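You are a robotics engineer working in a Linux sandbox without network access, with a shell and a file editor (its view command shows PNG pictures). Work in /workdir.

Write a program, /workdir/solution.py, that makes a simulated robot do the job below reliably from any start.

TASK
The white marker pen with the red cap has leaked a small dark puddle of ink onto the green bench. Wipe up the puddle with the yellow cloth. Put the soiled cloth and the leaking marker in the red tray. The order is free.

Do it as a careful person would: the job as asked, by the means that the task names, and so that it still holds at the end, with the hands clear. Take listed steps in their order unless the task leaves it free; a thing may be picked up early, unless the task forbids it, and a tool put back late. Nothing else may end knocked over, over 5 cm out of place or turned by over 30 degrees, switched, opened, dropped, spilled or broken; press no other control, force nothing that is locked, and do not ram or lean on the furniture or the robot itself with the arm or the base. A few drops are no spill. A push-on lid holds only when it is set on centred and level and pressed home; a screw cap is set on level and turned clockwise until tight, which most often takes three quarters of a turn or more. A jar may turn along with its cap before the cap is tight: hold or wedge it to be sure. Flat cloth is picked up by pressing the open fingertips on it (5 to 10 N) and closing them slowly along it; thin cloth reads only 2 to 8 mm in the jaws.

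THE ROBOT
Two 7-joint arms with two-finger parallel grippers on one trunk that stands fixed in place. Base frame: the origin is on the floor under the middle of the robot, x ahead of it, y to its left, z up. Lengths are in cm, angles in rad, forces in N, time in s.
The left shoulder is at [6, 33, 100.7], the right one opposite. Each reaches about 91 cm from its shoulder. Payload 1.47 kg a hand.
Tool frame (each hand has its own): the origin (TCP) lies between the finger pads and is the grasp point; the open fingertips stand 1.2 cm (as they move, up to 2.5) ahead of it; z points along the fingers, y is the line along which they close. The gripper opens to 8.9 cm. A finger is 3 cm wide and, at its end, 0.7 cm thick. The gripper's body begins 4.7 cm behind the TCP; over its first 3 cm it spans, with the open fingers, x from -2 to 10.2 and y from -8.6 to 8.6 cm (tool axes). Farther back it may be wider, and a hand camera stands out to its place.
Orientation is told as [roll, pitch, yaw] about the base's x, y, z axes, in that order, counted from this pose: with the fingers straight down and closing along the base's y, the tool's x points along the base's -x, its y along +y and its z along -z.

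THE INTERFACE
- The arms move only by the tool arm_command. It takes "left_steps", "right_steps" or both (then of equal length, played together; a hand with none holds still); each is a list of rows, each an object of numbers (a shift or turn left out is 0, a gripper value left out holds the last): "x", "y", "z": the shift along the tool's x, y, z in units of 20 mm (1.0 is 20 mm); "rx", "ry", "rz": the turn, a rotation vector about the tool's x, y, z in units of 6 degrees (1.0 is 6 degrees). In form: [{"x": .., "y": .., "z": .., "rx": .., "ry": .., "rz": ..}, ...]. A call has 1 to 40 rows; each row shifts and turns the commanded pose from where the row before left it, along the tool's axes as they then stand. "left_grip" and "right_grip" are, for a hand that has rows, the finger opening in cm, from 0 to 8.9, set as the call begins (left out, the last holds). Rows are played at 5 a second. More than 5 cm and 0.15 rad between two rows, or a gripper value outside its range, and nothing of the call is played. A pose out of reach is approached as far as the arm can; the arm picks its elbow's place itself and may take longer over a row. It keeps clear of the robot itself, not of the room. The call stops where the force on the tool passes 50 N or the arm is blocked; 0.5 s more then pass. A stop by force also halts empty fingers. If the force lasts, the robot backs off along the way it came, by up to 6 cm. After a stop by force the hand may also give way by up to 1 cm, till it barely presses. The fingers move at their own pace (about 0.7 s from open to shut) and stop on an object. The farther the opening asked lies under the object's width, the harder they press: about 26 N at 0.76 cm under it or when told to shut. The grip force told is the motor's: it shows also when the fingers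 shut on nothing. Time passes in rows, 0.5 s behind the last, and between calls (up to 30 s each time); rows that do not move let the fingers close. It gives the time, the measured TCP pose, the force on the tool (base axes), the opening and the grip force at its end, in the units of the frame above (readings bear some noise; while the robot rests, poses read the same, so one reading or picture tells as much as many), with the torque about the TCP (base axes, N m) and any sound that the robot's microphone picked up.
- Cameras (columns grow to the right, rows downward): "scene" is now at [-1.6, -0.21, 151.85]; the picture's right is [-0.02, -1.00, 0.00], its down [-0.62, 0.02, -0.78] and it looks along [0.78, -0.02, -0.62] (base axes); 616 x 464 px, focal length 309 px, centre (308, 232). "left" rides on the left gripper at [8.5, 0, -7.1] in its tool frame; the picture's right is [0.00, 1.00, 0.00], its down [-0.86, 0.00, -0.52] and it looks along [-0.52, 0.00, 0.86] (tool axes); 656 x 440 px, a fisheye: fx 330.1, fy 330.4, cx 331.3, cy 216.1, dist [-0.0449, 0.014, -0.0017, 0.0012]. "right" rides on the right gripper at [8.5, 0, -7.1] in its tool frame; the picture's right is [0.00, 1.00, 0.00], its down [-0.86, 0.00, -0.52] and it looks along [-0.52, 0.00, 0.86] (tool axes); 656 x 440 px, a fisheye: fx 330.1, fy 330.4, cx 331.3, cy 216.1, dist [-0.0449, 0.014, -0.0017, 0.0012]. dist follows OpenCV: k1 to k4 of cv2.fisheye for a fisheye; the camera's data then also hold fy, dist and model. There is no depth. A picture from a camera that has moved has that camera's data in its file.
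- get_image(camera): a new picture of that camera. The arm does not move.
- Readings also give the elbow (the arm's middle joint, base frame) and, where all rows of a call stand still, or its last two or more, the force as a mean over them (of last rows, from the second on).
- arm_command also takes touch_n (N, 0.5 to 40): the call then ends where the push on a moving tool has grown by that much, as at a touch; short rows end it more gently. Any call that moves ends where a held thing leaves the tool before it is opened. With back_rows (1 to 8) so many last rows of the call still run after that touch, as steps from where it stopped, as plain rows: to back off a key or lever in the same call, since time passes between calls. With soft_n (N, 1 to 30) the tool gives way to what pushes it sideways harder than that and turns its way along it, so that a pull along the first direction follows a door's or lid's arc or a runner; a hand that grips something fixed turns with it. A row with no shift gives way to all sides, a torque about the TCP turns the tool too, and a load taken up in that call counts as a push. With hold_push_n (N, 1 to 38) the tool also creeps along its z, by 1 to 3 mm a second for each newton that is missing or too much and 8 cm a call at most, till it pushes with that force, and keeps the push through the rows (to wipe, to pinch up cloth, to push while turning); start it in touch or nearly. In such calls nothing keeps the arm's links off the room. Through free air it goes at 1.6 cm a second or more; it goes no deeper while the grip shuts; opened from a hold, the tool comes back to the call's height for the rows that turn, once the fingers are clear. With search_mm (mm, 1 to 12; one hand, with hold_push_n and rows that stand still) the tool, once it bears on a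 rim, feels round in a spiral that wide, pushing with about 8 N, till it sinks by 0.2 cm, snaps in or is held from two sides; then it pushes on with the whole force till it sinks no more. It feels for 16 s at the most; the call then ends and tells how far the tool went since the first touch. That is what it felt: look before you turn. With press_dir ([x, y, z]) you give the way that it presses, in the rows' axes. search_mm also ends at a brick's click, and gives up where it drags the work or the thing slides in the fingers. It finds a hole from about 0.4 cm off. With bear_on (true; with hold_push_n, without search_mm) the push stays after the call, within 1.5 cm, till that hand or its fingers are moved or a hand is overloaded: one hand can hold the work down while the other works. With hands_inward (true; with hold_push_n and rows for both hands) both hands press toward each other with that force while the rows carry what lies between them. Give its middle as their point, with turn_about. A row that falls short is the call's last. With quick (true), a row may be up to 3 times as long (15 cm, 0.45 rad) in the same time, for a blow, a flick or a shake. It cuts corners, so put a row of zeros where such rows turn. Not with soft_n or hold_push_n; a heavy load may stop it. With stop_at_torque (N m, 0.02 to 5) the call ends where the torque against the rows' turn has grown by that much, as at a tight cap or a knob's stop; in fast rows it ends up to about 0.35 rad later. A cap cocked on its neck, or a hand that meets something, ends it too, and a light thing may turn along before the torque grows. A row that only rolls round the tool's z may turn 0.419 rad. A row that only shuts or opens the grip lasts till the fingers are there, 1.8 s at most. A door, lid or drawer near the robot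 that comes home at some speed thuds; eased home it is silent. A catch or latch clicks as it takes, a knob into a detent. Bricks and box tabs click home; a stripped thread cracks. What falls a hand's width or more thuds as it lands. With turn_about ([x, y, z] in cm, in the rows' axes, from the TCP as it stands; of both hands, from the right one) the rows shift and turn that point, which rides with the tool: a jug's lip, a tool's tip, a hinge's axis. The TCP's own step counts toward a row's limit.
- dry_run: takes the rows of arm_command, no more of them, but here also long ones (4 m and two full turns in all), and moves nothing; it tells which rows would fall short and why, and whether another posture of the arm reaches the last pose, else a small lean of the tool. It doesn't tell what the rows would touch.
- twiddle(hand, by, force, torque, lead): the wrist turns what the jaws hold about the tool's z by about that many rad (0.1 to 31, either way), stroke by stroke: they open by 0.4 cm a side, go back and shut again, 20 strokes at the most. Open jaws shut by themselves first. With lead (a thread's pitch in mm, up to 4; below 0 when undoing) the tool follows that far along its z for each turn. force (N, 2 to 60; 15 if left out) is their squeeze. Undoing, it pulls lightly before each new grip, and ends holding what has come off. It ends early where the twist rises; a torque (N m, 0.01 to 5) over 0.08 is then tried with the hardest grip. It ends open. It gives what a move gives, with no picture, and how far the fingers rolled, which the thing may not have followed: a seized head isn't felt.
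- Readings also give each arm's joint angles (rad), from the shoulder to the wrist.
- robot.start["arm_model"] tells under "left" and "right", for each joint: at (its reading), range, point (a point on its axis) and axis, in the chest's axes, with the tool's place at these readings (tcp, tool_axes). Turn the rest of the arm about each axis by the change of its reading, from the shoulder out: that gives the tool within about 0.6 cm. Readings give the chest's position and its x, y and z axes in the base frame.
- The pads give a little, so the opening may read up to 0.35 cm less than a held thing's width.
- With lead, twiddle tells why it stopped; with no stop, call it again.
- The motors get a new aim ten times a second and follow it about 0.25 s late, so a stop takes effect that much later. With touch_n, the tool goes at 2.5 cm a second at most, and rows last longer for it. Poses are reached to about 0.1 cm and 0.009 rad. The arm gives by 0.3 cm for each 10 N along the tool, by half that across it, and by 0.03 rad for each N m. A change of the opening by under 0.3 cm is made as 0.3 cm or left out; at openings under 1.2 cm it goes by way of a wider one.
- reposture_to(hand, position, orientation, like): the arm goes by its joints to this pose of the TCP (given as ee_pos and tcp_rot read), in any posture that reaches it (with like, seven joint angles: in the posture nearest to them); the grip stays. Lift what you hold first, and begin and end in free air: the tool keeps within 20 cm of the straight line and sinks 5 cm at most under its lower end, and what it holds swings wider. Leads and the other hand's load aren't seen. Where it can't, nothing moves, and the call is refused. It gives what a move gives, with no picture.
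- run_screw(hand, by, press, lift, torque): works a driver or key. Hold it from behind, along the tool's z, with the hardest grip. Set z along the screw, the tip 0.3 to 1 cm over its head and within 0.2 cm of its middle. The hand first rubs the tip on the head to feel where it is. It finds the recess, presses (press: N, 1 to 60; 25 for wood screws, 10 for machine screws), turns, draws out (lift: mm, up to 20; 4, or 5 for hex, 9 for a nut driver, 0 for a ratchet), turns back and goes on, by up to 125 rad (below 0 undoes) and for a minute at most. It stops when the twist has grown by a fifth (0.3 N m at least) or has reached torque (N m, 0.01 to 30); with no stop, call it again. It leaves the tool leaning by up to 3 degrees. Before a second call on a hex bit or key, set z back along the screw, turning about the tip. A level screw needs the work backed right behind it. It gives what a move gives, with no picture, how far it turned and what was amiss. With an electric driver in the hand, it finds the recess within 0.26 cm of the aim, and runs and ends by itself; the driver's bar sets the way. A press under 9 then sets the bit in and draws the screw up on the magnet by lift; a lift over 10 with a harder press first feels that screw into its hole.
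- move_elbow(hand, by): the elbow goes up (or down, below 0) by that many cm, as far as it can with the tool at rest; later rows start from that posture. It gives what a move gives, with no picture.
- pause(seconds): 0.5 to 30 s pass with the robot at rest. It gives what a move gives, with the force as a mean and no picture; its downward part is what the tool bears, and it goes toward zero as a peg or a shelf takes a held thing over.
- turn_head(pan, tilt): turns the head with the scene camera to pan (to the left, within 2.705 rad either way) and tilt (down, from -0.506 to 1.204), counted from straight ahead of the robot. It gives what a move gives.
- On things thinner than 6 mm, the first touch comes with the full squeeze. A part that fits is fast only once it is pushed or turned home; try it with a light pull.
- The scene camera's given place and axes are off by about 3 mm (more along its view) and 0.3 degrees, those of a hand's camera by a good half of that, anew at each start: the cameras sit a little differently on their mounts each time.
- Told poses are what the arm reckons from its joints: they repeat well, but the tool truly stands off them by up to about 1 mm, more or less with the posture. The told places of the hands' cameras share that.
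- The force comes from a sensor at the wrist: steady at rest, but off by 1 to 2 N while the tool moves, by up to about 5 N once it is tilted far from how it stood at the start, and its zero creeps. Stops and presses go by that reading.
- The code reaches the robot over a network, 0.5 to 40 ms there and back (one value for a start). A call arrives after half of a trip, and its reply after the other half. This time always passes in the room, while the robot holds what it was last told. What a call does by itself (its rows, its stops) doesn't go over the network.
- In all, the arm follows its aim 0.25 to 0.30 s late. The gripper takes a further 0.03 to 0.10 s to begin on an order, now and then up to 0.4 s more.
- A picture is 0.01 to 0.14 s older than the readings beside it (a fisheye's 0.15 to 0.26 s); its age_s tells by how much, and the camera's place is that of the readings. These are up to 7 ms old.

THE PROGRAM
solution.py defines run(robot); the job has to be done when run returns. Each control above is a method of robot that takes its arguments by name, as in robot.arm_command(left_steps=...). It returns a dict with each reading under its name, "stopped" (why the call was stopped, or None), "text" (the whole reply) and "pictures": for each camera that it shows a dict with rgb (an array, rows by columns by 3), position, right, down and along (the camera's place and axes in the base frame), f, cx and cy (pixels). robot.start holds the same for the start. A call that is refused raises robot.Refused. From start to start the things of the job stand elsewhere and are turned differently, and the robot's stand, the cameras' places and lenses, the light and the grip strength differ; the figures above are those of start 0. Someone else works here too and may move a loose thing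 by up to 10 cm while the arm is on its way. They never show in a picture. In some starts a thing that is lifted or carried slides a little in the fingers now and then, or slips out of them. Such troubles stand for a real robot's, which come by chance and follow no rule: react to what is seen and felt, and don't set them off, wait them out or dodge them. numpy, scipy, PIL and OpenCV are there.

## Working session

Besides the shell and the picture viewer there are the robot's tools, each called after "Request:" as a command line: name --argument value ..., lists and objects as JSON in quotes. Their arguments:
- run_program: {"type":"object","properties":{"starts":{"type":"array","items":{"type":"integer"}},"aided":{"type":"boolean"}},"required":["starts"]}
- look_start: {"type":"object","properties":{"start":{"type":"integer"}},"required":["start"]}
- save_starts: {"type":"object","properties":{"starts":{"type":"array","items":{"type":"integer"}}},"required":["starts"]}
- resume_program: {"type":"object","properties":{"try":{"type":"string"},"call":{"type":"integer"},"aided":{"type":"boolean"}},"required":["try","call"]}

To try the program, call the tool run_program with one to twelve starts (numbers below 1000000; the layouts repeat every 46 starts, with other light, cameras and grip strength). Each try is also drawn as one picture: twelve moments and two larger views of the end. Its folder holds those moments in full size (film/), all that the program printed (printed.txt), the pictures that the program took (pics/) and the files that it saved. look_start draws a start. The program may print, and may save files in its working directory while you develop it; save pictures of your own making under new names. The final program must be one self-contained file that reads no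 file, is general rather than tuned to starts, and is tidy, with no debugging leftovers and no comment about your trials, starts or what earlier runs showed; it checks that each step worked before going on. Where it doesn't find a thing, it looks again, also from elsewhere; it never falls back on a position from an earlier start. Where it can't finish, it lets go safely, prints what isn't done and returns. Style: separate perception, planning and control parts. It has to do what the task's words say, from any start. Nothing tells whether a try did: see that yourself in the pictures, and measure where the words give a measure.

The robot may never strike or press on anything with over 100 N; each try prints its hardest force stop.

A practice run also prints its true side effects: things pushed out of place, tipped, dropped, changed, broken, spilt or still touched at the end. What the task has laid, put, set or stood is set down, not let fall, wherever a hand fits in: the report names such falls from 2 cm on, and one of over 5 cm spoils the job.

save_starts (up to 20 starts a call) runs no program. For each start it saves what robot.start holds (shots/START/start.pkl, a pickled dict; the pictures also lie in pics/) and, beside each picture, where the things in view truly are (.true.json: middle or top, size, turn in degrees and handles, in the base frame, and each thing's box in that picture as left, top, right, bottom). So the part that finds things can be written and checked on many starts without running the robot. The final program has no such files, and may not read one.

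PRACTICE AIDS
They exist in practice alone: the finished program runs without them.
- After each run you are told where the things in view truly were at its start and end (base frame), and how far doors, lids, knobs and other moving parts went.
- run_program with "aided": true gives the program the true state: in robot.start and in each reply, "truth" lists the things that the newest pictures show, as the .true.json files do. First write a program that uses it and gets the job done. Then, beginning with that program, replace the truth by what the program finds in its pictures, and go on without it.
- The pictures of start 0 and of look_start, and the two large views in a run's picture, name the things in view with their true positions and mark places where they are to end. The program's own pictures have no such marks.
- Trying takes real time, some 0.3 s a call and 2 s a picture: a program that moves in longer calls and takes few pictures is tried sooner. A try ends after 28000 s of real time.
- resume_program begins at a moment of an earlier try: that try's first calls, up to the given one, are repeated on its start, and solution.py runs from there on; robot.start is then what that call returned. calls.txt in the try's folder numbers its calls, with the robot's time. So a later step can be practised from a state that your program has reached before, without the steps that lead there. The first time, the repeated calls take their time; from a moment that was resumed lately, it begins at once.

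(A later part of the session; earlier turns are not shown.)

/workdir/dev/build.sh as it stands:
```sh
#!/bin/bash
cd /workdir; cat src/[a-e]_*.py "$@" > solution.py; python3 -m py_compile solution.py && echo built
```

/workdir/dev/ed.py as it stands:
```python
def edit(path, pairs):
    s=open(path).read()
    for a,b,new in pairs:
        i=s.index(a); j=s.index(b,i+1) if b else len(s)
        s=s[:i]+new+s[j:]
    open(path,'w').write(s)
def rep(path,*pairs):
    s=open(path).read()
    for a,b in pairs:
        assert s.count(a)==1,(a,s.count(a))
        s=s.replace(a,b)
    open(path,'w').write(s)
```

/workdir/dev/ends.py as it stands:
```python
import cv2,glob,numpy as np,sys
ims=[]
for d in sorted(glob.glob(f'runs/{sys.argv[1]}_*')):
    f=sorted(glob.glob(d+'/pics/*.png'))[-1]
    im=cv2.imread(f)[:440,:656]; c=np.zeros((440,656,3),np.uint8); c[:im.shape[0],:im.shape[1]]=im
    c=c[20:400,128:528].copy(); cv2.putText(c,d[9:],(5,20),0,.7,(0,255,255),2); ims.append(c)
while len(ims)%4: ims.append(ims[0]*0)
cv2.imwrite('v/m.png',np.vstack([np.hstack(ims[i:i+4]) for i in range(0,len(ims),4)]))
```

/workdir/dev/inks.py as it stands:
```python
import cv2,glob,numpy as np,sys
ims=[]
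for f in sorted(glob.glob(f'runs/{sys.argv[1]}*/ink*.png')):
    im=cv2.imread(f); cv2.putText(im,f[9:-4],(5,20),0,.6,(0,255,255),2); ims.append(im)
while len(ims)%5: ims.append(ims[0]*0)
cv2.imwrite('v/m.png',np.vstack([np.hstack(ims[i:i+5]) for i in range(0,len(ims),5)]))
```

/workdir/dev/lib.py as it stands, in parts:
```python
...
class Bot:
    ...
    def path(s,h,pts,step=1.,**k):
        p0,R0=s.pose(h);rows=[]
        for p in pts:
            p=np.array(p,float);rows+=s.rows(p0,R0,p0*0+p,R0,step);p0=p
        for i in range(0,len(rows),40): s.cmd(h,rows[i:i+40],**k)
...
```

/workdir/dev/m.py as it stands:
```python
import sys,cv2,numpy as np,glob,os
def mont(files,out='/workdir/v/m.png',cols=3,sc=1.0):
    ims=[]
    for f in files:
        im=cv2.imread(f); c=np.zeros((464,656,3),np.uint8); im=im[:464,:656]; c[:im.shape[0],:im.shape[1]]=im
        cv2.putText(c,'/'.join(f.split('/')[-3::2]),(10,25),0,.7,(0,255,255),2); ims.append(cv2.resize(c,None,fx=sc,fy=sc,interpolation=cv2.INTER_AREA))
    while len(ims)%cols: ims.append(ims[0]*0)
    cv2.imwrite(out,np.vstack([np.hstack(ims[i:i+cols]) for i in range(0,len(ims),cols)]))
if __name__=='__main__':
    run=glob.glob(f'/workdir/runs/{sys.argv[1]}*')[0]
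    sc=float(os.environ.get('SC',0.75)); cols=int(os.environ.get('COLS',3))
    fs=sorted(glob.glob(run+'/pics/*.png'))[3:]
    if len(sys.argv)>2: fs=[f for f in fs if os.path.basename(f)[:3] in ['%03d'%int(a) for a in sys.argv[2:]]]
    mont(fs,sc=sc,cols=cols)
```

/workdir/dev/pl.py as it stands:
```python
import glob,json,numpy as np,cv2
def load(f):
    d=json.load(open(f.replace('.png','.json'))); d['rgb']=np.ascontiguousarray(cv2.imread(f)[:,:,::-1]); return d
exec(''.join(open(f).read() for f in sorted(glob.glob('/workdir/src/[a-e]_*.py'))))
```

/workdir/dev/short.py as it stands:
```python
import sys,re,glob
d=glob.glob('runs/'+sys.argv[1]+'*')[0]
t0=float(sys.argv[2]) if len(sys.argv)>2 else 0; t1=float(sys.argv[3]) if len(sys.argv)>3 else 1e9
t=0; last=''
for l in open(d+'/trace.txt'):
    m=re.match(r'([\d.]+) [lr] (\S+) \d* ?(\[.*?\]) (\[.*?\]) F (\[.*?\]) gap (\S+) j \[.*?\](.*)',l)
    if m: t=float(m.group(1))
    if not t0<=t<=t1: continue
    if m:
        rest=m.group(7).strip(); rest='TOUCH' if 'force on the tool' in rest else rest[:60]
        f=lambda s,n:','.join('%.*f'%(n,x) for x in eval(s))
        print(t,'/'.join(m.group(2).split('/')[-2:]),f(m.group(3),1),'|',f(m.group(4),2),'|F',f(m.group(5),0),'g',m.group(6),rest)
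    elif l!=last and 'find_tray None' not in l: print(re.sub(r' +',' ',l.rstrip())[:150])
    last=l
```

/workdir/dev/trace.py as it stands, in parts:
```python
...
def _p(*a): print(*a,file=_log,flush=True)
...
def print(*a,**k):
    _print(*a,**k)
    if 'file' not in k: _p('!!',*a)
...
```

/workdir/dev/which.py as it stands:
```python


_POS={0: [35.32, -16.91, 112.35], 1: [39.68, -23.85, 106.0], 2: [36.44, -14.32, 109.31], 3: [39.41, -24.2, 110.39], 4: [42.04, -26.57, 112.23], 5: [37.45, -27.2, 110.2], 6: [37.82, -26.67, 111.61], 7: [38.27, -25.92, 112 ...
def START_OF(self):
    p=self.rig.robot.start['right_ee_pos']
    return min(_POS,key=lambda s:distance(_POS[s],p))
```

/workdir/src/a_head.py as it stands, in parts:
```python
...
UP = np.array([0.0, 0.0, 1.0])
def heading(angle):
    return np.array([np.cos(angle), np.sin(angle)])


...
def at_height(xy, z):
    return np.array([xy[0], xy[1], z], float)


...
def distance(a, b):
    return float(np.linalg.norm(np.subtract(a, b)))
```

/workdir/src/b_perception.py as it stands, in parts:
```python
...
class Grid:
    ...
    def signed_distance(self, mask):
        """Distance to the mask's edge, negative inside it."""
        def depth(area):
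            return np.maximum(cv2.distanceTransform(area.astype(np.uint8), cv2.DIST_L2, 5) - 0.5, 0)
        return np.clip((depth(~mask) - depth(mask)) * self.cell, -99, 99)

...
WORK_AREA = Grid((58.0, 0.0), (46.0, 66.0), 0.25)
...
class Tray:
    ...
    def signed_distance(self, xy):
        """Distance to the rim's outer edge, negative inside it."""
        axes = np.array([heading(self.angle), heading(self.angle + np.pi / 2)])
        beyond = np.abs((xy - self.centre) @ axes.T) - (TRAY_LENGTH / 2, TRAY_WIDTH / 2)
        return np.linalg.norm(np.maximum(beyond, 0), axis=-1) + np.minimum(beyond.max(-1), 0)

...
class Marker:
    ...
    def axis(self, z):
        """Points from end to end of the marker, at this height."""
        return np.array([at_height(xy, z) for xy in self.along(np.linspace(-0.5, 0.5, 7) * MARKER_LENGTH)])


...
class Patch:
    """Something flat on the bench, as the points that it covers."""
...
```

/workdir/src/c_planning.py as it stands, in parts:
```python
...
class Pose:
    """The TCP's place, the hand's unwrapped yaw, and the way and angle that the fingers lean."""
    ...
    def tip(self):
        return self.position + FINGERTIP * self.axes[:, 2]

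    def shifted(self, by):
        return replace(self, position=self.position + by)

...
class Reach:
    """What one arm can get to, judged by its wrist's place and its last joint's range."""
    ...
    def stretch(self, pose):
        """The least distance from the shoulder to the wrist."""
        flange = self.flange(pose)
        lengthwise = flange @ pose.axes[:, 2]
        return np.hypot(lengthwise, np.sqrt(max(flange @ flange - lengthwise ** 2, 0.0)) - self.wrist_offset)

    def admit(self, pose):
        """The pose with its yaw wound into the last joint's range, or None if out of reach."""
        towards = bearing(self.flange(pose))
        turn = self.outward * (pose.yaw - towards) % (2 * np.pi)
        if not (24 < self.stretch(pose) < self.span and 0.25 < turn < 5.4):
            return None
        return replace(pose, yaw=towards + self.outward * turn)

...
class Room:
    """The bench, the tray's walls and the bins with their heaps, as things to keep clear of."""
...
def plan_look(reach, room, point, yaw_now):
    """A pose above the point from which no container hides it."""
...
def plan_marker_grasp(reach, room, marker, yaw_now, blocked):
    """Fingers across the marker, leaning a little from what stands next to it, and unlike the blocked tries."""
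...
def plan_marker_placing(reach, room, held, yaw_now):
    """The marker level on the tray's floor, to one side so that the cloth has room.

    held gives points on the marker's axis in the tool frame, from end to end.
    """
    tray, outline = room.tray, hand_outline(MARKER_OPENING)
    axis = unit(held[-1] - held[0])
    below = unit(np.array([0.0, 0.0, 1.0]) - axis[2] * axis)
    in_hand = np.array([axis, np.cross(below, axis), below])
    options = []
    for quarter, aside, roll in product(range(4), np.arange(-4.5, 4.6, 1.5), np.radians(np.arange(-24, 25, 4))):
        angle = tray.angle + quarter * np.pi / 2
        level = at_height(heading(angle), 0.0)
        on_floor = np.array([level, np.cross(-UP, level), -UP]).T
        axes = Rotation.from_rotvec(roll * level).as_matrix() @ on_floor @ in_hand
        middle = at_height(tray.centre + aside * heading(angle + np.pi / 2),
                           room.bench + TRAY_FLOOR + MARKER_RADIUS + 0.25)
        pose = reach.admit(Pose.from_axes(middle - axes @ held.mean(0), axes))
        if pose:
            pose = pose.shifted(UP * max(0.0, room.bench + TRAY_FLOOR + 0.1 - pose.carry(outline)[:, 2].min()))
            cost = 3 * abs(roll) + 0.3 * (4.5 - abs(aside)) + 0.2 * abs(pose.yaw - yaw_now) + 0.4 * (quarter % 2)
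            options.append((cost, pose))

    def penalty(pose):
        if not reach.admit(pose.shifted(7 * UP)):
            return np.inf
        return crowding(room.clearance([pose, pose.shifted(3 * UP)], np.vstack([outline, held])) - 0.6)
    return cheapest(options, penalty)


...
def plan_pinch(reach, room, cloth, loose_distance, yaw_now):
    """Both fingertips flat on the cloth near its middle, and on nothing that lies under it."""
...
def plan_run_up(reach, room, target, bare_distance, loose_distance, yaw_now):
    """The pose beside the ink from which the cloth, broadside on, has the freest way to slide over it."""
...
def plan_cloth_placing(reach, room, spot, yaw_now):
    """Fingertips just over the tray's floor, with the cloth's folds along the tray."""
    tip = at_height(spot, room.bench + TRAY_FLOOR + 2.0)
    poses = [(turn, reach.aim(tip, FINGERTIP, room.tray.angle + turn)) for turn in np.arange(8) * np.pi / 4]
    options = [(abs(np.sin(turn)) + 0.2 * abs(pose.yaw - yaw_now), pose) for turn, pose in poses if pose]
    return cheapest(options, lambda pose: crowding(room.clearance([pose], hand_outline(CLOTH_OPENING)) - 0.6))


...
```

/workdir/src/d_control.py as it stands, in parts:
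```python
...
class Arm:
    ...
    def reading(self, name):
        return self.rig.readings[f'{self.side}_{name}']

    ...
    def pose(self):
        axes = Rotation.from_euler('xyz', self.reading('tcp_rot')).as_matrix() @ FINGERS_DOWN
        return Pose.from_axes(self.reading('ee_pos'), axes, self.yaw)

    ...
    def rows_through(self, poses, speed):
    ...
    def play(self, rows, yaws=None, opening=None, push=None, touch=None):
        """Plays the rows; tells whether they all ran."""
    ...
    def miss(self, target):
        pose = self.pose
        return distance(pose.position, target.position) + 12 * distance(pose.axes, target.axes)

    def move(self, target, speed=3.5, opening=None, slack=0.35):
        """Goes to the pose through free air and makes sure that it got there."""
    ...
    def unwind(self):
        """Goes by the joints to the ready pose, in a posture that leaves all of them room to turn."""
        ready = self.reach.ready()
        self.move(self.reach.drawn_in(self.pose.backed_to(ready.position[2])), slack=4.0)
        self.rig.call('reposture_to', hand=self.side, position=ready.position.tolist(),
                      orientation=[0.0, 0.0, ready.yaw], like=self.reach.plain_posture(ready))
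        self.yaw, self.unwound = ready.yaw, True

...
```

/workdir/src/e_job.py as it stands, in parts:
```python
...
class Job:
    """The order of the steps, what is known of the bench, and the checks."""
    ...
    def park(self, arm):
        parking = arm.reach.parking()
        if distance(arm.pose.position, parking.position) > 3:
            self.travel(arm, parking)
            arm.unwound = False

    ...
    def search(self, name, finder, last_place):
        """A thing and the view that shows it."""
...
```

View /workdir/runs/019_start32/film.png

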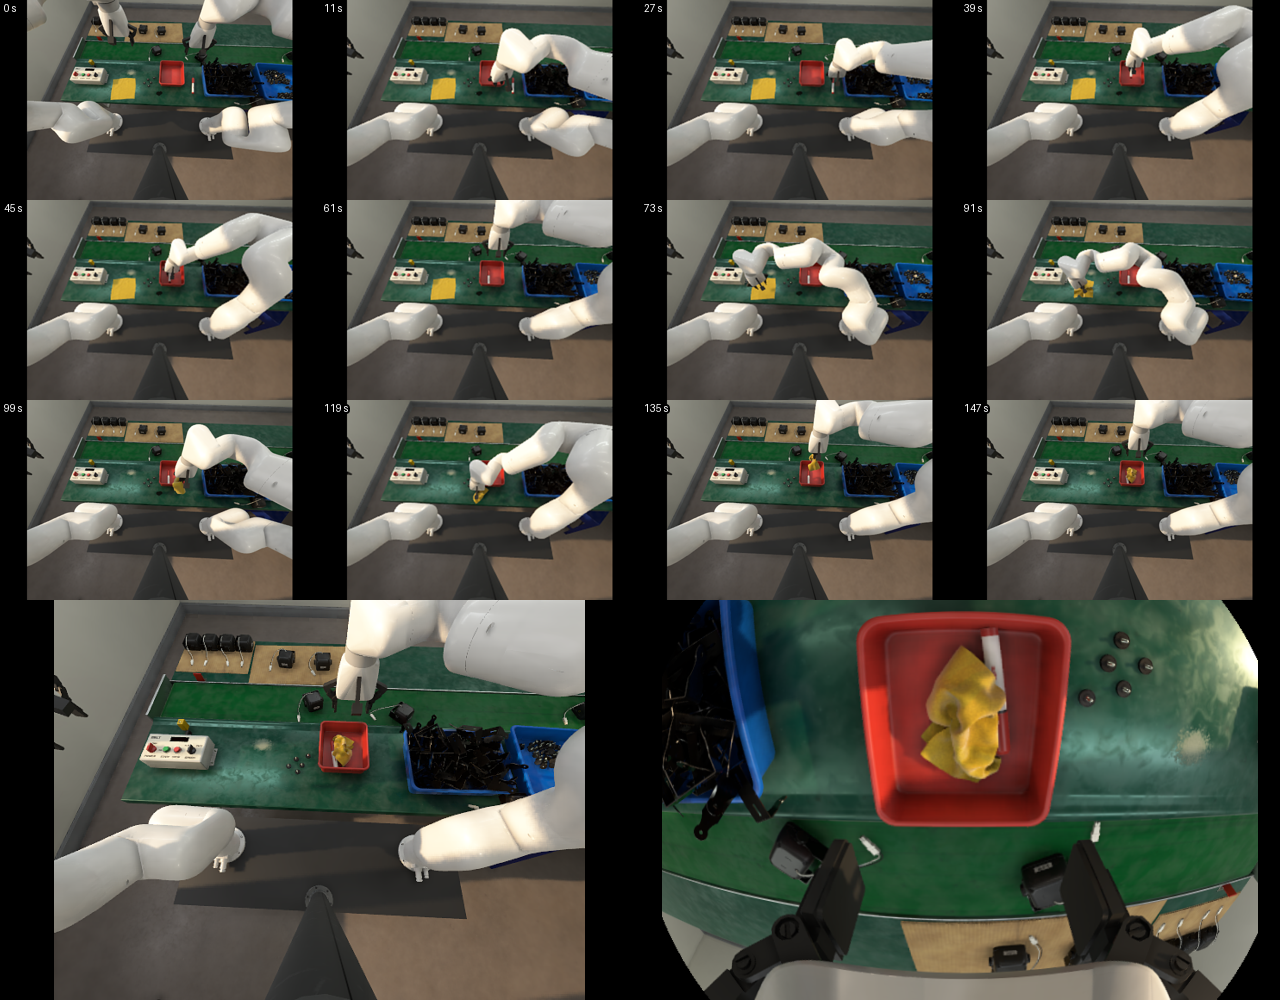

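```bash
cd /workdir; cat > dev/tstand.py <<'E'
import sys,pickle; sys.path.insert(0,'dev')
from pl import *
st=pickle.load(open('shots/0/start.pkl','rb')); R={s:Reach(s,st) for s in ('right','left')}
rng=np.random.default_rng(0)
print(R['right'].span,R['right'].hand_length,R['right'].wrist_offset)
for dx in map(int,sys.argv[1].split(',')):
  for dy in (-20,-10,0,10,20,30):
    off=np.array([dx,dy],float); xy=WORK_AREA.xy-off
    tray=Tray(np.array([75,-17.])+off,0.0)
    bins=(xy[...,0]>55)&(xy[...,0]<81)&(xy[...,1]<-39.9)&(xy[...,1]>-55)
    room=Room(76.0,tray,bins)
    side=min(R,key=lambda s:distance(R[s].shoulder[:2],tray.centre)); r=R[side]
    loose=np.zeros(WORK_AREA.shape,bool)
    for p in ((64.8,.5),(67.2,4.2),(67.8,-1),(69,2),(72,-2.5)): loose|=np.linalg.norm(xy-p,axis=-1)<1.2
    taken=loose|bins|(xy[...,0]<49.5)|(tray.signed_distance(WORK_AREA.xy)<0)
    bd,ld=WORK_AREA.signed_distance(taken),WORK_AREA.signed_distance(loose)
    fails=[]
    for c,a in (((52,-32),-20),((55.6,-19.8),-171),((53.4,-26.3),-92),((68.7,-30.8),-173),((57,-29),60)):
        m=Marker(np.array(c)+off,np.radians(a))
        if not plan_look(r,room,at_height(m.centre,76),-.3): fails.append(f'look{c}')
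        g=plan_marker_grasp(r,room,m,-.3,[])
        if not g: fails.append(f'grasp{c}'); continue
        held=((m.axis(76.9)-g.pose.position)@g.pose.axes)*(1,0,1)
        if not plan_marker_placing(r,room,held,g.pose.yaw): fails.append(f'place{c}')
    cm=(np.abs(xy-(61.8,19.8))<8.8).all(-1); cloth=Patch(WORK_AREA.xy[cm],0.25)
    p=plan_pinch(r,room,cloth,ld,0.0)
    if not p: fails.append('pinch'+('' if plan_pinch(R['left' if side=='right' else 'right'],room,cloth,ld,0.) else ' both'))
    if not plan_look(r,room,at_height(cloth.centre,76),0): fails.append('lookcloth')
    pud=np.array([58.8,-8.1])+off
    u=plan_run_up(r,room,pud,bd,ld,0.0)
    if not plan_cloth_placing(r,room,tray.centre,0.): fails.append('clothplace')
    print(dx,dy,side,'runup',u and ((u.tip[:2]-off).round(0),round(np.degrees(np.linalg.norm(u.lean)))),fails,flush=True)
E
(python3 dev/tstand.py -35,-30,-20 > /tmp/a.txt 2>&1 &); python3 dev/tstand.py -10,5,10; sleep 15; cat /tmp/a.txt
```

```text
63.08171256576949 24.680484000000003 7.598197781431061
-10 -20 right runup (array([ 57., -21.]), 0) []
-10 -10 right runup (array([ 56., -21.]), 0) []
-10 0 right runup (array([ 57., -21.]), 0) []
-10 10 right runup (array([ 57., -21.]), 0) []
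-10 20 left runup (array([ 57., -21.]), 0) []
-10 30 left runup (array([ 57., -21.]), 0) []
5 -20 right runup (array([ 57., -21.]), 0) []
5 -10 right runup (array([ 57., -21.]), 0) []
5 0 right runup (array([ 57., -21.]), 0) []
5 10 right runup (array([ 57., -21.]), 0) []
5 20 left runup (array([ 57., -21.]), 0) ['place(52, -32)', 'place(55.6, -19.8)', 'place(53.4, -26.3)', 'place(68.7, -30.8)', 'place(57, -29)']
5 30 left runup (array([ 57., -21.]), 0) []
10 -20 right runup (array([ 57., -21.]), 0) []
10 -10 right runup (array([ 57., -21.]), 0) []
10 0 right runup (array([ 57., -21.]), 0) ['place(52, -32)', 'place(55.6, -19.8)', 'place(53.4, -26.3)', 'place(57, -29)']
10 10 right runup (array([ 57., -21.]), 9) ['place(52, -32)', 'place(55.6, -19.8)', 'place(53.4, -26.3)', 'place(68.7, -30.8)', 'place(57, -29)']
10 20 left runup (array([ 57., -21.]), 0) ['place(52, -32)', 'place(55.6, -19.8)', 'place(53.4, -26.3)', 'place(68.7, -30.8)', 'place(57, -29)']
10 30 left runup (array([ 57., -21.]), 0) ['place(52, -32)', 'place(55.6, -19.8)', 'place(53.4, -26.3)', 'place(68.7, -30.8)', 'place(57, -29)']
63.08171256576949 24.680484000000003 7.598197781431061
-35 -20 right runup None ['place(52, -32)', 'grasp(55.6, -19.8)']
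-35 -10 right runup None ['place(52, -32)', 'grasp(53.4, -26.3)', 'grasp(57, -29)']
-35 0 right runup (array([54.,  4.]), 0) ['place(53.4, -26.3)', 'grasp(57, -29)']
-35 10 right runup (array([54.,  4.]), 0) ['place(53.4, -26.3)']
-35 20 left runup None []
-35 30 left runup None []
-30 -20 right runup None ['place(52, -32)']
-30 -10 right runup None ['place(52, -32)', 'grasp(53.4, -26.3)']
-30 0 right runup (array([54.,  4.]), 0) ['place(53.4, -26.3)']
-30 10 right runup (array([ 59., -21.]), 0) ['place(53.4, -26.3)']
-30 20 left runup (array([ 57., -21.]), 0) []
-30 30 left runup None []
-20 -20 right runup (array([ 57., -21.]), 0) []
-20 -10 right runup (array([ 57., -21.]), 0) []
-20 0 right runup (array([ 57., -21.]), 0) []
-20 10 right runup (array([ 57., -21.]), 0) []
-20 20 left runup (array([ 57., -21.]), 0) []
-20 30 left runup (array([ 57., -21.]), 0) []
```

```bash
cd /workdir; cat > dev/hook_reach.py <<'E'


def run(robot):
    job=Job(robot); arm=job.worker; job.bench=76.0
    job.park(job.helper)
    r=arm.reach
    for ang in (0.0,0.7,1.2):
      for turn in (-0.5,-2.0,-3.6,-5.0):
        arm.unwind()
        out=[]
        for rho in (32,28,25,22,19,16):
            p=at_height(r.shoulder[:2]+rho*heading(ang),78.6)
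            pose=Pose(p,ang+turn,np.zeros(2))
            try:
                if rho==32: arm.move(pose.shifted(20*UP),slack=9)
                arm.play(*arm.rows_through([pose],3.5))
            except Setback as e: out.append(str(e)); break
            out.append('%d(%.0f):%.1f'%(rho,r.stretch(pose),arm.miss(pose)))
            if arm.miss(pose)>2.5: out.append(job.rig.readings['text'].split('\n')[0][:150]); break
        print(ang,turn,out,arm.reading('elbow'))
        arm.play(*arm.rows_through([Pose(at_height(r.shoulder[:2]+32*heading(ang),98.6),ang+turn,np.zeros(2))],3.5))
E
dev/build.sh dev/trace.py dev/hook_reach.py
```

```text
built
```

Request:
run_program --starts '[15]' --aided true

```text
start 15: the program ran to its end; ended at 247 s after 124 calls; force stops 0; side effects: none; picture: runs/020_start15/film.png
truly, at the start (base frame, cm): 
truly, at the end (base frame, cm): cleaning cloth middle [66.8, 19.8, 76.1], its own corners [[56.7, 27.8, 76.1], [58.7, 10.2, 76.1], [76.3, 12.0, 76.1], [74.4, 29.6, 76.1]], 100% lying open; reject tray middle [80.0, -17.0, 78.7], turned 0.0 degrees; marker pen middle [60.4, -29.6, 76.9], turned 71.0 degrees
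0.0 -0.5 ['32(25):0.2', '28(21):0.3', '25(18):0.3', '22(15):0.1', '19(12):0.2', '16(9):1.1'] [-9.0, -55.4, 88.09]
0.0 -2.0 ['32(25):0.2', '28(21):0.2', '25(18):0.1', '22(15):0.1', '19(12):0.1', '16(9):1.1'] [-9.21, -55.5, 88.4]
0.0 -3.6 ['32(25):0.2', '28(21):0.2', '25(18):0.2', '22(15):0.1', '19(12):0.3', '16(9):1.2'] [-10.31, -56.59, 92.7]
0.0 -5.0 ['32(25):0.2', '28(21):0.2', '25(18):0.1', '22(15):0.2', '19(12):0.3', '16(9):1.2'] [-10.51, -56.41, 92.5]
0.7 -0.5 ['32(25):0.3', '28(21):0.2', '25(18):0.1', '22(15):0.2', '19(12):0.1', '16(9):1.0'] [9.1, -59.81, 88.21]
0.7 -2.0 ['32(25):0.3', '28(21):0.3', '25(18):0.2', '22(15):0.1', '19(12):0.2', '16(9):1.2'] [8.62, -59.81, 88.1]
0.7 -3.6 ['32(25):0.3', '28(21):0.2', '25(18):0.2', '22(15):0.1', '19(12):0.1', '16(9):1.0'] [9.0, -59.81, 88.19]
0.7 -5.0 ['32(25):0.3', '28(21):0.2', '25(18):0.1', '22(15):0.1', '19(12):0.2', '16(9):1.1'] [9.18, -59.91, 88.29]
1.2 -0.5 ['32(25):0.1', '28(21):0.0', '25(18):0.1', '22(15):0.1', '19(12):0.1', '16(9):1.1'] [21.98, -55.69, 89.89]
1.2 -2.0 ['32(25):0.2', '28(21):0.2', '25(18):0.1', '22(15):0.1', '19(12):0.1', '16(9):1.0'] [21.6, -55.1, 88.2]
1.2 -3.6 ['32(25):0.1', '28(21):0.2', '25(18):0.1', '22(15):0.2', '19(12):0.1', '16(9):1.2'] [21.6, -55.4, 88.79]
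1.2 -5.0 ['32(25):0.3', '28(21):0.2', '25(18):0.2', '22(15):0.1', '19(12):0.2', '16(9):1.1'] [22.01, -56.3, 91.2]
```

```bash
cd /workdir; cat > dev/fk.py <<'E'
import sys,re,pickle,glob; sys.path.insert(0,'dev')
from pl import *
def fk(st,side,j):
    m=st['arm_model'][side]; P=np.array(m['point'],float); A=np.array(m['axis'],float)
    for i in range(7):
        Rm=Rotation.from_rotvec(A[i]*(j[i]-m['at'][i])).as_matrix()
        P[i+1:]=(P[i+1:]-P[i])@Rm.T+P[i]; A[i+1:]=A[i+1:]@Rm.T
    return P+st['chest position']
if __name__=='__main__':
    d=sys.argv[1]; st=pickle.load(open(f'shots/{int(d.split("start")[1])%46}/start.pkl','rb'))
    for l in open(f'runs/{d}/trace.txt'):
        m=re.match(r'([\d.]+) r (\S+) \d* ?(\[.*?\]) (\[.*?\]) F .* j (\[.*?\])',l)
        if m:
            P=fk(st,'right',eval(m.group(5))); print(m.group(1),m.group(3),'elbow',P[3].round(0),'wrist',P[4].round(0),'d %.0f'%distance(P[0],P[4]),m.group(5))
E
python3 dev/fk.py 020_start15 | awk '(NR>=4 && NR<=12) || (NR>=42 && NR<=50) || (NR>=80 && NR<=88)'; echo; python3 dev/fk.py 019_start32 | sort -t'w' -k2 | awk '{print}' | python3 -c "
import sys,re
L=[(float(re.search(r'elbow \[\s*\S+\s+\S+\s+([\d.]+)',l).group(1)),l) for l in sys.stdin]
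for z,l in sorted(L)[:4]: print(l,end='')"
```

```text
35.5 [38.01, -32.82, 108.7] elbow [ 13. -58. 115.] wrist [ 35. -37. 133.] d 43 [1.7, -1.2, -0.8, 2.1, -0.8, 2.0, -0.2]
44.0 [40.55, -31.33, 100.78] elbow [ -1. -32. 130.] wrist [ 34. -30. 122.] d 35 [-0.0, -0.4, 0.1, 2.4, 0.0, 1.2, -0.2]
45.7 [37.99, -33.02, 98.54] elbow [ -3. -31. 129.] wrist [ 31. -35. 122.] d 33 [-0.2, -0.5, 0.1, 2.5, 0.1, 1.2, 0.4]
56.6 [38.03, -32.91, 108.88] elbow [ 11. -59. 115.] wrist [ 34. -40. 133.] d 43 [1.6, -1.2, -0.8, 2.1, -0.8, 2.0, 1.4]
66.7 [43.45, -29.42, 103.24] elbow [  2. -32. 130.] wrist [ 37. -29. 126.] d 41 [0.0, -0.3, 0.1, 2.2, 0.0, 1.3, -0.2]
70.8 [37.96, -32.94, 98.72] elbow [ -5. -27. 128.] wrist [ 30. -33. 123.] d 33 [-0.4, -0.6, 0.3, 2.5, 0.2, 1.2, 1.7]
81.8 [38.07, -32.76, 108.64] elbow [ 11. -59. 115.] wrist [ 34. -40. 133.] d 43 [1.6, -1.2, -0.8, 2.1, -0.8, 2.0, 2.8]
90.7 [30.47, -12.46, 98.53] elbow [ -2. -38. 129.] wrist [ 25. -16. 122.] d 33 [0.6, -0.5, 0.1, 2.5, 0.1, 1.2, -2.7]
101.6 [30.56, -12.29, 108.72] elbow [ 28. -48. 115.] wrist [ 30. -18. 133.] d 43 [2.4, -1.2, -0.8, 2.1, -0.8, 2.0, -1.7]

76.4 [31.54, 29.82, 78.23] elbow [ 21. -10. 113.] wrist [ 30.  23. 105.] d 61 [0.9, 1.0, 0.5, 1.1, -0.4, 1.1, -2.4]
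77.5 [31.55, 29.8, 78.22] elbow [ 21. -10. 113.] wrist [ 30.  23. 105.] d 61 [0.9, 1.0, 0.5, 1.1, -0.4, 1.1, -2.4]
78.8 [31.53, 29.84, 78.18] elbow [ 21. -10. 113.] wrist [ 30.  23. 105.] d 61 [0.9, 1.0, 0.5, 1.1, -0.4, 1.1, -2.4]
80.2 [31.54, 29.91, 78.37] elbow [ 21. -10. 113.] wrist [ 29.  22. 102.] d 60 [0.9, 1.0, 0.5, 1.2, -0.4, 1.1, -2.4]
```

```bash
cd /workdir; sed -i "s/r (\\\\S+) \\\\d\* ?/r (\\\\S*) \\\\d* ?/" dev/fk.py; python3 dev/fk.py 020_start15 | grep -E ', 7[89]\.[0-9]+\] elbow' | awk '(NR<=6) || (NR>=25 && NR<=30) || (NR>=49 && NR<=54)'
```

```text
9.2 [37.85, -33.06, 78.6] elbow [  8. -34. 130.] wrist [ 30. -35. 103.] d 24 [0.2, -0.1, -0.3, 2.8, -0.1, 0.5, -2.6]
10.1 [34.13, -32.89, 78.56] elbow [  5. -34. 130.] wrist [ 27. -33. 103.] d 21 [0.2, -0.2, -0.2, 2.9, -0.1, 0.5, -2.5]
10.8 [30.99, -33.12, 78.61] elbow [ -0. -36. 130.] wrist [ 24. -35. 104.] d 18 [0.2, -0.4, -0.3, 3.0, -0.2, 0.5, -2.5]
11.5 [28.01, -33.04, 78.59] elbow [ -3. -35. 129.] wrist [ 21. -34. 103.] d 15 [0.1, -0.5, -0.2, 3.1, -0.2, 0.5, -2.5]
13.7 [25.01, -32.91, 78.58] elbow [-10. -53. 116.] wrist [ 20. -39. 103.] d 15 [0.7, -1.1, -1.2, 3.1, -1.2, 1.1, -1.9]
15.2 [22.97, -32.97, 78.66] elbow [ -9. -56.  89.] wrist [ 17. -37. 104.] d 12 [0.8, -2.0, -1.5, 3.2, -1.5, 2.0, -1.8]
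92.4 [30.41, -12.23, 78.62] elbow [  8. -31. 130.] wrist [ 24. -18. 103.] d 24 [0.6, -0.1, 0.1, 2.8, 0.0, 0.5, -2.7]
93.4 [27.47, -14.97, 78.54] elbow [  5. -33. 130.] wrist [ 22. -19. 103.] d 21 [0.6, -0.2, 0.1, 2.9, 0.1, 0.5, -2.7]
94.1 [25.16, -16.89, 78.62] elbow [  0. -36. 130.] wrist [ 20. -22. 104.] d 18 [0.6, -0.4, 0.1, 3.0, 0.1, 0.5, -2.7]
94.8 [22.8, -18.9, 78.64] elbow [ -2. -38. 129.] wrist [ 17. -23. 104.] d 15 [0.6, -0.5, 0.1, 3.1, 0.1, 0.5, -2.7]
96.3 [20.55, -20.71, 78.63] elbow [  2. -54. 121.] wrist [ 17. -28. 103.] d 12 [1.2, -0.9, -0.9, 3.2, -0.9, 0.8, -2.1]
98.2 [18.91, -22.08, 78.67] elbow [  9. -60.  89.] wrist [ 17. -29. 104.] d 12 [1.5, -2.0, -1.5, 3.2, -1.5, 2.0, -1.8]
175.0 [17.62, -3.18, 78.66] elbow [  5. -30. 130.] wrist [ 12. -10. 102.] d 24 [0.8, -0.1, 0.5, 2.8, 0.1, 0.5, -2.7]
175.9 [16.15, -6.92, 78.6] elbow [  2. -34. 130.] wrist [ 13. -14. 104.] d 21 [0.8, -0.3, 0.4, 2.9, 0.2, 0.5, -2.8]
176.7 [15.06, -9.68, 78.53] elbow [  0. -37. 130.] wrist [ 11. -16. 104.] d 18 [0.9, -0.4, 0.4, 3.0, 0.3, 0.5, -2.8]
177.4 [13.95, -12.52, 78.56] elbow [ -1. -40. 129.] wrist [  9. -18. 103.] d 15 [1.0, -0.5, 0.4, 3.1, 0.4, 0.6, -2.9]
179.1 [12.88, -15.34, 78.64] elbow [ 13. -53. 121.] wrist [ 13. -24. 103.] d 12 [1.7, -0.9, -0.9, 3.2, -0.9, 0.9, -2.1]
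181.0 [12.11, -17.06, 78.62] elbow [ 22. -55.  89.] wrist [ 14. -24. 104.] d 12 [2.0, -2.0, -1.5, 3.2, -1.5, 2.0, -1.8]
```

```bash
cd /workdir; python3 - <<'E'
import sys; sys.path.insert(0,'dev')
from ed import *
rep('src/c_planning.py',("if not (24 < self.stretch(pose)","if not (15 < self.stretch(pose)"),
("np.radians(np.arange(-24, 25, 4))):\n        angle = tray.angle","np.radians(np.arange(-36, 37, 4))):\n        angle = tray.angle"))
E
(python3 dev/tstand.py -35,-30,-25 > /tmp/a.txt 2>&1 &); python3 dev/tstand.py 5,8,10; sleep 15; cat /tmp/a.txt
```

```text
63.08171256576949 24.680484000000003 7.598197781431061
5 -20 right runup (array([ 57., -21.]), 0) []
5 -10 right runup (array([ 57., -21.]), 0) []
5 0 right runup (array([ 57., -21.]), 0) []
5 10 right runup (array([ 57., -21.]), 0) []
5 20 left runup (array([ 57., -21.]), 0) ['place(68.7, -30.8)']
5 30 left runup (array([ 57., -21.]), 0) []
8 -20 right runup (array([ 57., -21.]), 0) []
8 -10 right runup (array([ 57., -21.]), 0) []
8 0 right runup (array([ 57., -21.]), 0) []
8 10 right runup (array([ 57., -21.]), 7) []
8 20 left runup (array([ 57., -21.]), 0) ['place(68.7, -30.8)']
8 30 left runup (array([ 57., -21.]), 0) ['place(68.7, -30.8)']
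10 -20 right runup (array([ 57., -21.]), 0) []
10 -10 right runup (array([ 57., -21.]), 0) []
10 0 right runup (array([ 57., -21.]), 0) []
10 10 right runup (array([ 57., -21.]), 9) []
10 20 left runup (array([ 57., -21.]), 0) ['place(52, -32)', 'place(55.6, -19.8)', 'place(53.4, -26.3)', 'place(68.7, -30.8)', 'place(57, -29)']
10 30 left runup (array([ 57., -21.]), 0) ['place(68.7, -30.8)']
63.08171256576949 24.680484000000003 7.598197781431061
-35 -20 right runup None []
-35 -10 right runup (array([54.,  4.]), 0) ['place(52, -32)']
-35 0 right runup (array([ 60., -21.]), 0) []
-35 10 right runup (array([ 57., -21.]), 0) []
-35 20 left runup (array([ 57., -21.]), 0) []
-35 30 left runup (array([ 57., -21.]), 0) []
-30 -20 right runup (array([ 57., -21.]), 0) []
-30 -10 right runup (array([ 59., -21.]), 0) []
-30 0 right runup (array([ 57., -21.]), 0) []
-30 10 right runup (array([ 57., -21.]), 0) []
-30 20 left runup (array([ 57., -21.]), 0) []
-30 30 left runup (array([ 57., -21.]), 0) []
-25 -20 right runup (array([ 57., -21.]), 0) []
-25 -10 right runup (array([ 56., -21.]), 0) []
-25 0 right runup (array([ 57., -21.]), 0) []
-25 10 right runup (array([ 57., -21.]), 0) []
-25 20 left runup (array([ 57., -21.]), 0) []
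-25 30 left runup (array([ 57., -21.]), 0) []
```

```bash
cd /workdir; cat > dev/hook_search.py <<'E'


# ---- dev hook: the searches
_fv=Job.first_views
def _fv2(self):
    g=_fv(self)
    for _ in range({32:1,1:1,14:4}.get(START_OF(self),0)): next(g)
    yield from g
Job.first_views=_fv2
_search=Job.search
def _s2(self,name,finder,last):
    n=[0]; skip={32:5,1:0,14:6,2:6}.get(START_OF(self),0)
    def f(v):
        n[0]+=1; r=finder(v); _p('SEARCH',name,n[0],r is not None)
        return r if n[0]>skip or getattr(self,'_'+name,0) else None
    try: return _search(self,name,f,last if skip else None)
    finally: setattr(self,'_'+name,1)
Job.search=_s2
E
dev/build.sh dev/trace.py dev/which.py dev/hook_search.py
```

```text
built
```

Request:
run_program --starts '[78,47,60,48]' --aided true

```text
start 78: the program ran to its end; ended at 135 s after 81 calls; force stops 0; side effects: none; picture: runs/021_start78/film.png
truly, at the start (base frame, cm): 
truly, at the end (base frame, cm): 
truly, parts that move: belt power switch turns from 0 (shut) to 90 (open) degrees: 0 at the start, 0 to 0 on the way, 0 at the end; belt start button slides from 0 (shut) to 4 (open) mm: -0 at the start, -0 to -0 on the way, -0 at the end; belt stop button slides from 0 (shut) to 4 (open) mm: -0 at the start, -0 to -0 on the way, -0 at the end; belt speed dial turns from -45 (shut) to 45 (open) degrees: 0 at the start, 0 to 0 on the way, 0 at the end
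done

start 47: the program ran to its end; ended at 343 s after 227 calls; force stops 0; side effects: none; picture: runs/021_start47/film.png
truly, at the start (base frame, cm): 
truly, at the end (base frame, cm): cleaning cloth middle [70.3, -16.8, 77.7], its own corners [[68.4, -16.6, 76.5], [66.7, -11.2, 76.6], [68.7, -18.8, 76.6], [72.6, -16.7, 76.5]], 33% lying open; reject tray middle [70.0, -17.0, 78.7], turned 0.0 degrees; marker pen middle [67.6, -38.9, 76.9], turned -176.0 degrees; lamp bracket middle [68.9, -45.8, 88.7], turned -76.0 degrees; lamp bracket middle [67.6, -43.4, 87.5], turned -123.0 degrees; lamp bracket middle [59.6, -45.7, 87.4], turned -99.0 degrees; lamp bracket middle [58.2, -48.1, 90.0], turned 85.0 degrees; lamp bracket middle [68.8, -49.6, 86.5], turned -162.0 degrees; lamp bracket middle [69.7, -49.2, 84.7], turned 172.0 degrees; lamp bracket middle [67.8, -45.8, 84.3], turned -1.0 degrees; lamp bracket middle [66.2, -48.8, 86.2], turned -70.0 degrees; lamp bracket middle [75.7, -46.2, 86.6], turned -56.0 degrees; lamp bracket middle [60.8, -46.9, 84.1], turned 6.0 degrees; lamp bracket middle [57.2, -45.6, 84.6], turned 112.0 degrees; lamp bracket middle [64.3, -47.5, 84.7], turned -33.0 degrees; lamp bracket middle [66.3, -55.4, 87.6], turned -159.0 degrees
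stow_marker: the right hand missed the marker
stow_marker: no clear way to the marker
stow_marker: no clear way to the marker
stow_marker: no clear way to the marker
stow_marker: no clear way to the marker
stow_marker: no clear way to the marker
stow_marker: no clear way to the marker
stow_marker: no clear way to the marker
stow_marker: no clear way to the marker
stow_marker: no clear way to the marker
stow_marker: no clear way to the marker
stow_marker: no clear way to the marker
stow_marker: no clear way to the marker
stow_marker: no clear way to the marker
stow_marker: no clear way to the marker
stow_marker: no clear way to the marker
not done: putting the marker in the tray

start 60: the program ran to its end; ended at 142 s after 80 calls; force stops 0; side effects: none; picture: runs/021_start60/film.png
truly, at the start (base frame, cm): 
truly, at the end (base frame, cm): 
done

start 48: the program ran to its end; ended at 200 s after 112 calls; force stops 0; side effects: none; picture: runs/021_start48/film.png
truly, at the start (base frame, cm): cleaning cloth middle [66.8, 24.8, 76.1], its own corners [[56.7, 32.8, 76.1], [58.7, 15.2, 76.1], [76.3, 17.0, 76.1], [74.4, 34.6, 76.1]], 100% lying open; reject tray middle [80.0, -12.0, 78.7], turned 0.0 degrees; marker pen middle [71.4, -29.4, 76.9], turned 16.0 degrees
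truly, at the end (base frame, cm): 
truly, parts that move: belt speed dial turns from -45 (shut) to 45 (open) degrees: 0 at the start, 0 to 0 on the way, 0 at the end; belt stop button slides from 0 (shut) to 4 (open) mm: -0 at the start, -0 to -0 on the way, -0 at the end
stow_marker: the marker is nowhere to be seen
done
```

```bash
cd /workdir; for s in 78 47 60 48; do echo == $s; grep -E 'SEARCH|find_bench|!!' runs/021_start$s/trace.txt | tr '\n' ';' | sed 's/SEARCH//g'; echo; done; python3 dev/inks.py 021; cp v/m.png v/i.png; python3 dev/ends.py 021; cat > dev/both.sh <<'E'
cd /workdir; python3 dev/inks.py $1; cp v/m.png v/i.png; python3 dev/ends.py $1; python3 -c "
import cv2,numpy as np
a,b=cv2.imread('v/m.png'),cv2.imread('v/i.png'); b=cv2.resize(b,None,fx=.6,fy=.6,interpolation=cv2.INTER_AREA); a=cv2.resize(a,None,fx=.75,fy=.75,interpolation=cv2.INTER_AREA); w=max(a.shape[1],b.shape[1])
cv2.imwrite('v/m.png',np.vstack([np.pad(x,((0,0),(0,w-x.shape[1]),(0,0))) for x in (a,b)]))"
E
bash dev/both.sh 021
```

```text
== 78
   > find_bench_height 76.5; marker 1 True; cloth 1 True;!! done;
== 47
   > find_bench_height 77.25; marker 1 True;!! stow_marker: the right hand missed the marker; marker 1 False; marker 2 False; marker 3 False; marker 4 True;!! stow_marker: no clear way to the marker; marker 1 False; marker 2 False; marker 3 False; marker 4 True;!! stow_marker: no clear way to the marker; marker 1 False; marker 2 False; marker 3 False; marker 4 True;!! stow_marker: no clear way to the marker; marker 1 False; marker 2 False; marker 3 False; marker 4 True;!! stow_marker: no clear way to the marker; marker 1 False; marker 2 False; marker 3 False; marker 4 True;!! stow_marker: no clear way to the marker; marker 1 False; marker 2 False; marker 3 False; marker 4 True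;!! stow_marker: no clear way to the marker; marker 1 False; marker 2 False; marker 3 False; marker 4 True;!! stow_marker: no clear way to the marker; cloth 1 True; marker 1 False; marker 2 False; marker 3 False; marker 4 True;!! stow_marker: no clear way to the marker; marker 1 False; marker 2 False; marker 3 False; marker 4 True;!! stow_marker: no clear way to the marker; marker 1 False; marker 2 False; marker 3 False; marker 4 True;!! stow_marker: no clear way to the marker; marker 1 False; marker 2 False; marker 3 False; marker 4 True;!! stow_marker: no clear way to the marker; marker 1 False; marker 2 False; marker 3 False; marker 4 True;!! stow_marker: no clear way to the marker; marker 1 False; marker 2 False; marker 3 False; marker 4 True;!! stow_marker: no clear way to the marker; marker 1 False; marker 2 False; marker 3 False; marker 4 True;!! stow_marker: no clear way to the marker; marker 1 False; marker 2 False; marker 3 False; marker 4 True;!! stow_marker: no clear way to the marker;!! not done: putting the marker in the tray;
== 60
   > find_bench_height 76.5; marker 1 True; cloth 1 True;!! done;
== 48
   > find_bench_height 76.75; marker 1 True; marker 2 True; marker 3 True; marker 4 True; marker 5 True; marker 6 True; marker 7 False;!! stow_marker: the marker is nowhere to be seen; marker 1 True; cloth 1 True; cloth 2 False; cloth 3 False; cloth 4 True; cloth 5 False; cloth 6 True; cloth 7 True;!! done;
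```

View /workdir/v/m.png

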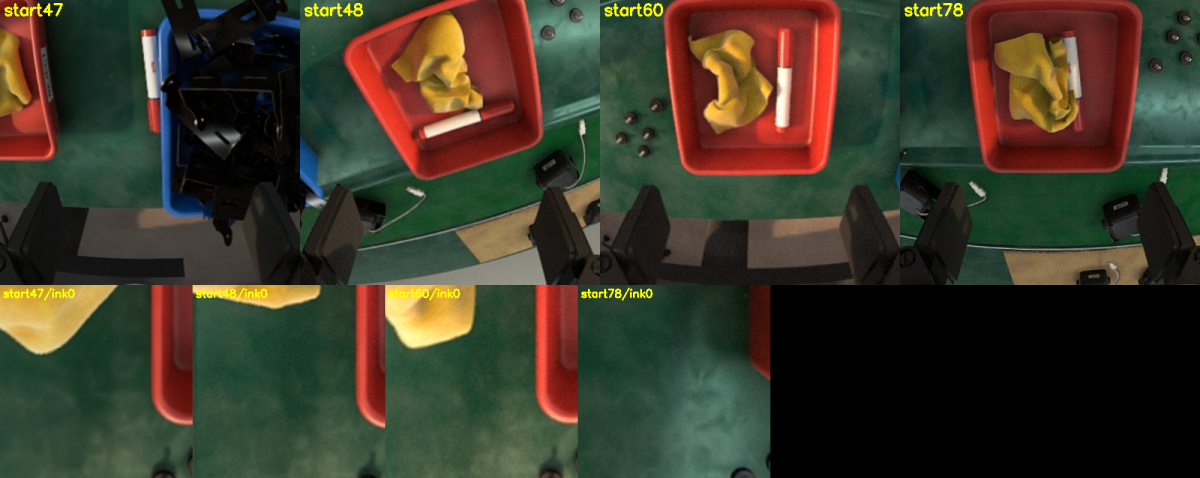

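```bash
cd /workdir; python3 dev/short.py 021_start47 0 75 | grep -v -E 'find_tray|find_cloth' | cut -c1-140 | tail -36; ls runs/021_start47/pics/*.png | head -22 | xargs -n1 basename | tr '\n' ' '
```

```text
 > find_marker None
SEARCH marker 2 False
50.0 travel/move 52.7,15.9,100.0 | -0.05,0.06,-3.05 |F 0,-0,-0 g 8.9 
 > find_marker None
SEARCH marker 3 False
53.0 travel/move 69.3,-16.7,100.0 | -0.01,0.04,-3.04 |F 0,-0,0 g 8.9 
 > find_marker [ 68.2 -39.11] -175.4
SEARCH marker 4 True
55.7 travel/move 68.0,-39.1,100.1 | -0.00,0.01,-3.05 |F 0,0,-0 g 8.9 
 > find_marker [ 68.13 -38.8 ] -176.6
 > plan_marker_grasp None
 > plan_rolling None
!! stow_marker: no clear way to the marker
58.6 travel/move 54.2,-24.6,100.1 | 0.00,-0.00,-3.05 |F -0,0,-0 g 8.9 
 > find_marker None
SEARCH marker 1 False
60.7 travel/move 54.3,-2.8,100.0 | 0.00,-0.00,-3.05 |F 0,-0,-0 g 8.9 
 > find_marker None
SEARCH marker 2 False
62.6 travel/move 52.8,16.1,100.0 | -0.05,0.06,-3.05 |F -0,0,-0 g 8.9 
 > find_marker None
SEARCH marker 3 False
65.6 travel/move 69.3,-16.8,100.0 | -0.01,0.05,-3.05 |F -0,-0,1 g 8.9 
 > find_marker [ 68.12 -39.34] -175.5
SEARCH marker 4 True
68.6 travel/move 68.2,-39.4,100.2 | -0.00,0.00,-3.05 |F -0,-0,-0 g 8.9 
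 > find_marker [ 68.07 -38.86] -177.2
 > plan_marker_grasp None
 > plan_rolling None
!! stow_marker: no clear way to the marker
71.8 travel/move 54.1,-24.6,100.1 | 0.01,-0.00,-3.05 |F -1,0,-0 g 8.9 
 > find_marker None
SEARCH marker 1 False
74.0 travel/move 54.3,-2.6,100.1 | 0.00,-0.01,-3.05 |F 0,0,0 g 8.9 
 > find_marker None
SEARCH marker 2 False
000_left.png 000_right.png 000_scene.png 005_right.png 013_right.png 016_right.png 020_right.png 031_right.png 033_right.png 036_right.png 038_right.png 041_right.png 043_right.png 046_right.png 048_right.png 050_right.png 053_right.png 055_right.png 058_right.png 060_right.png 064_right.png 066_right.png 
```

```bash
cd /workdir; python3 dev/short.py 021_start47 18 48 | grep -v -E 'find_tray|find_cloth' | cut -c1-140; SC=0.8 COLS=2 python3 dev/m.py 021_start47 20 31 38 41
```

```text
19.5 travel/move 50.8,-20.9,97.0 | -0.01,-0.00,-0.24 |F 0,0,-1 g 2.94 
20.5 travel/move 54.3,-24.7,100.2 | 0.00,-0.00,-0.24 |F 0,0,0 g 8.9 
 > find_marker [ 64.7 -34.39] -173.6
SEARCH marker 1 True
22.9 travel/move 64.7,-34.3,100.0 | 0.00,0.01,-0.52 |F 0,0,-1 g 8.9 
 > find_marker [ 64.62 -33.83] -173.6
 > plan_marker_grasp [ 68.93 -33.01 79.07] yaw -174 lean [ -9. -10.] stroke None
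29.5 travel/move 68.3,-30.0,97.0 | 0.17,-0.17,-3.06 |F 0,0,-0 g 2.94 
30.6 travel/move 71.0,-30.8,91.7 | 0.16,-0.17,-3.06 |F -0,-0,0 g 2.94 
 > find_marker [ 64.71 -34.54] -172.4
32.4 come_down/move 70.3,-32.2,86.9 | 0.15,-0.17,-3.06 |F 0,0,0 g 2.94 
36.0 come_down/feel 69.1,-33.5,80.0 | 0.16,-0.18,-3.05 |F 0,-0,-0 g 2.94 
38.1 come_down/feel 69.0,-33.7,79.0 | 0.16,-0.17,-3.05 |F -0,0,0 g 2.94 TOUCH
39.1 come_down/feel 69.0,-33.7,79.0 | 0.16,-0.17,-3.06 |F -1,0,0 g 2.94 TOUCH
40.5 pick_up_marker/set_opening 69.0,-33.7,79.0 | 0.16,-0.17,-3.06 |F -0,0,0 g 0.0 
!! stow_marker: the right hand missed the marker
43.7 free_hands 68.5,-30.5,97.0 | 0.16,-0.17,-3.06 |F 0,-0,-0 g 3.01 
45.3 travel/move 54.0,-24.6,99.9 | 0.00,0.01,-3.04 |F -0,-0,-1 g 8.83 
46.1 travel/move 54.3,-24.7,100.1 | 0.00,-0.00,-3.05 |F -0,0,-0 g 8.9 
 > find_marker None
SEARCH marker 1 False
```

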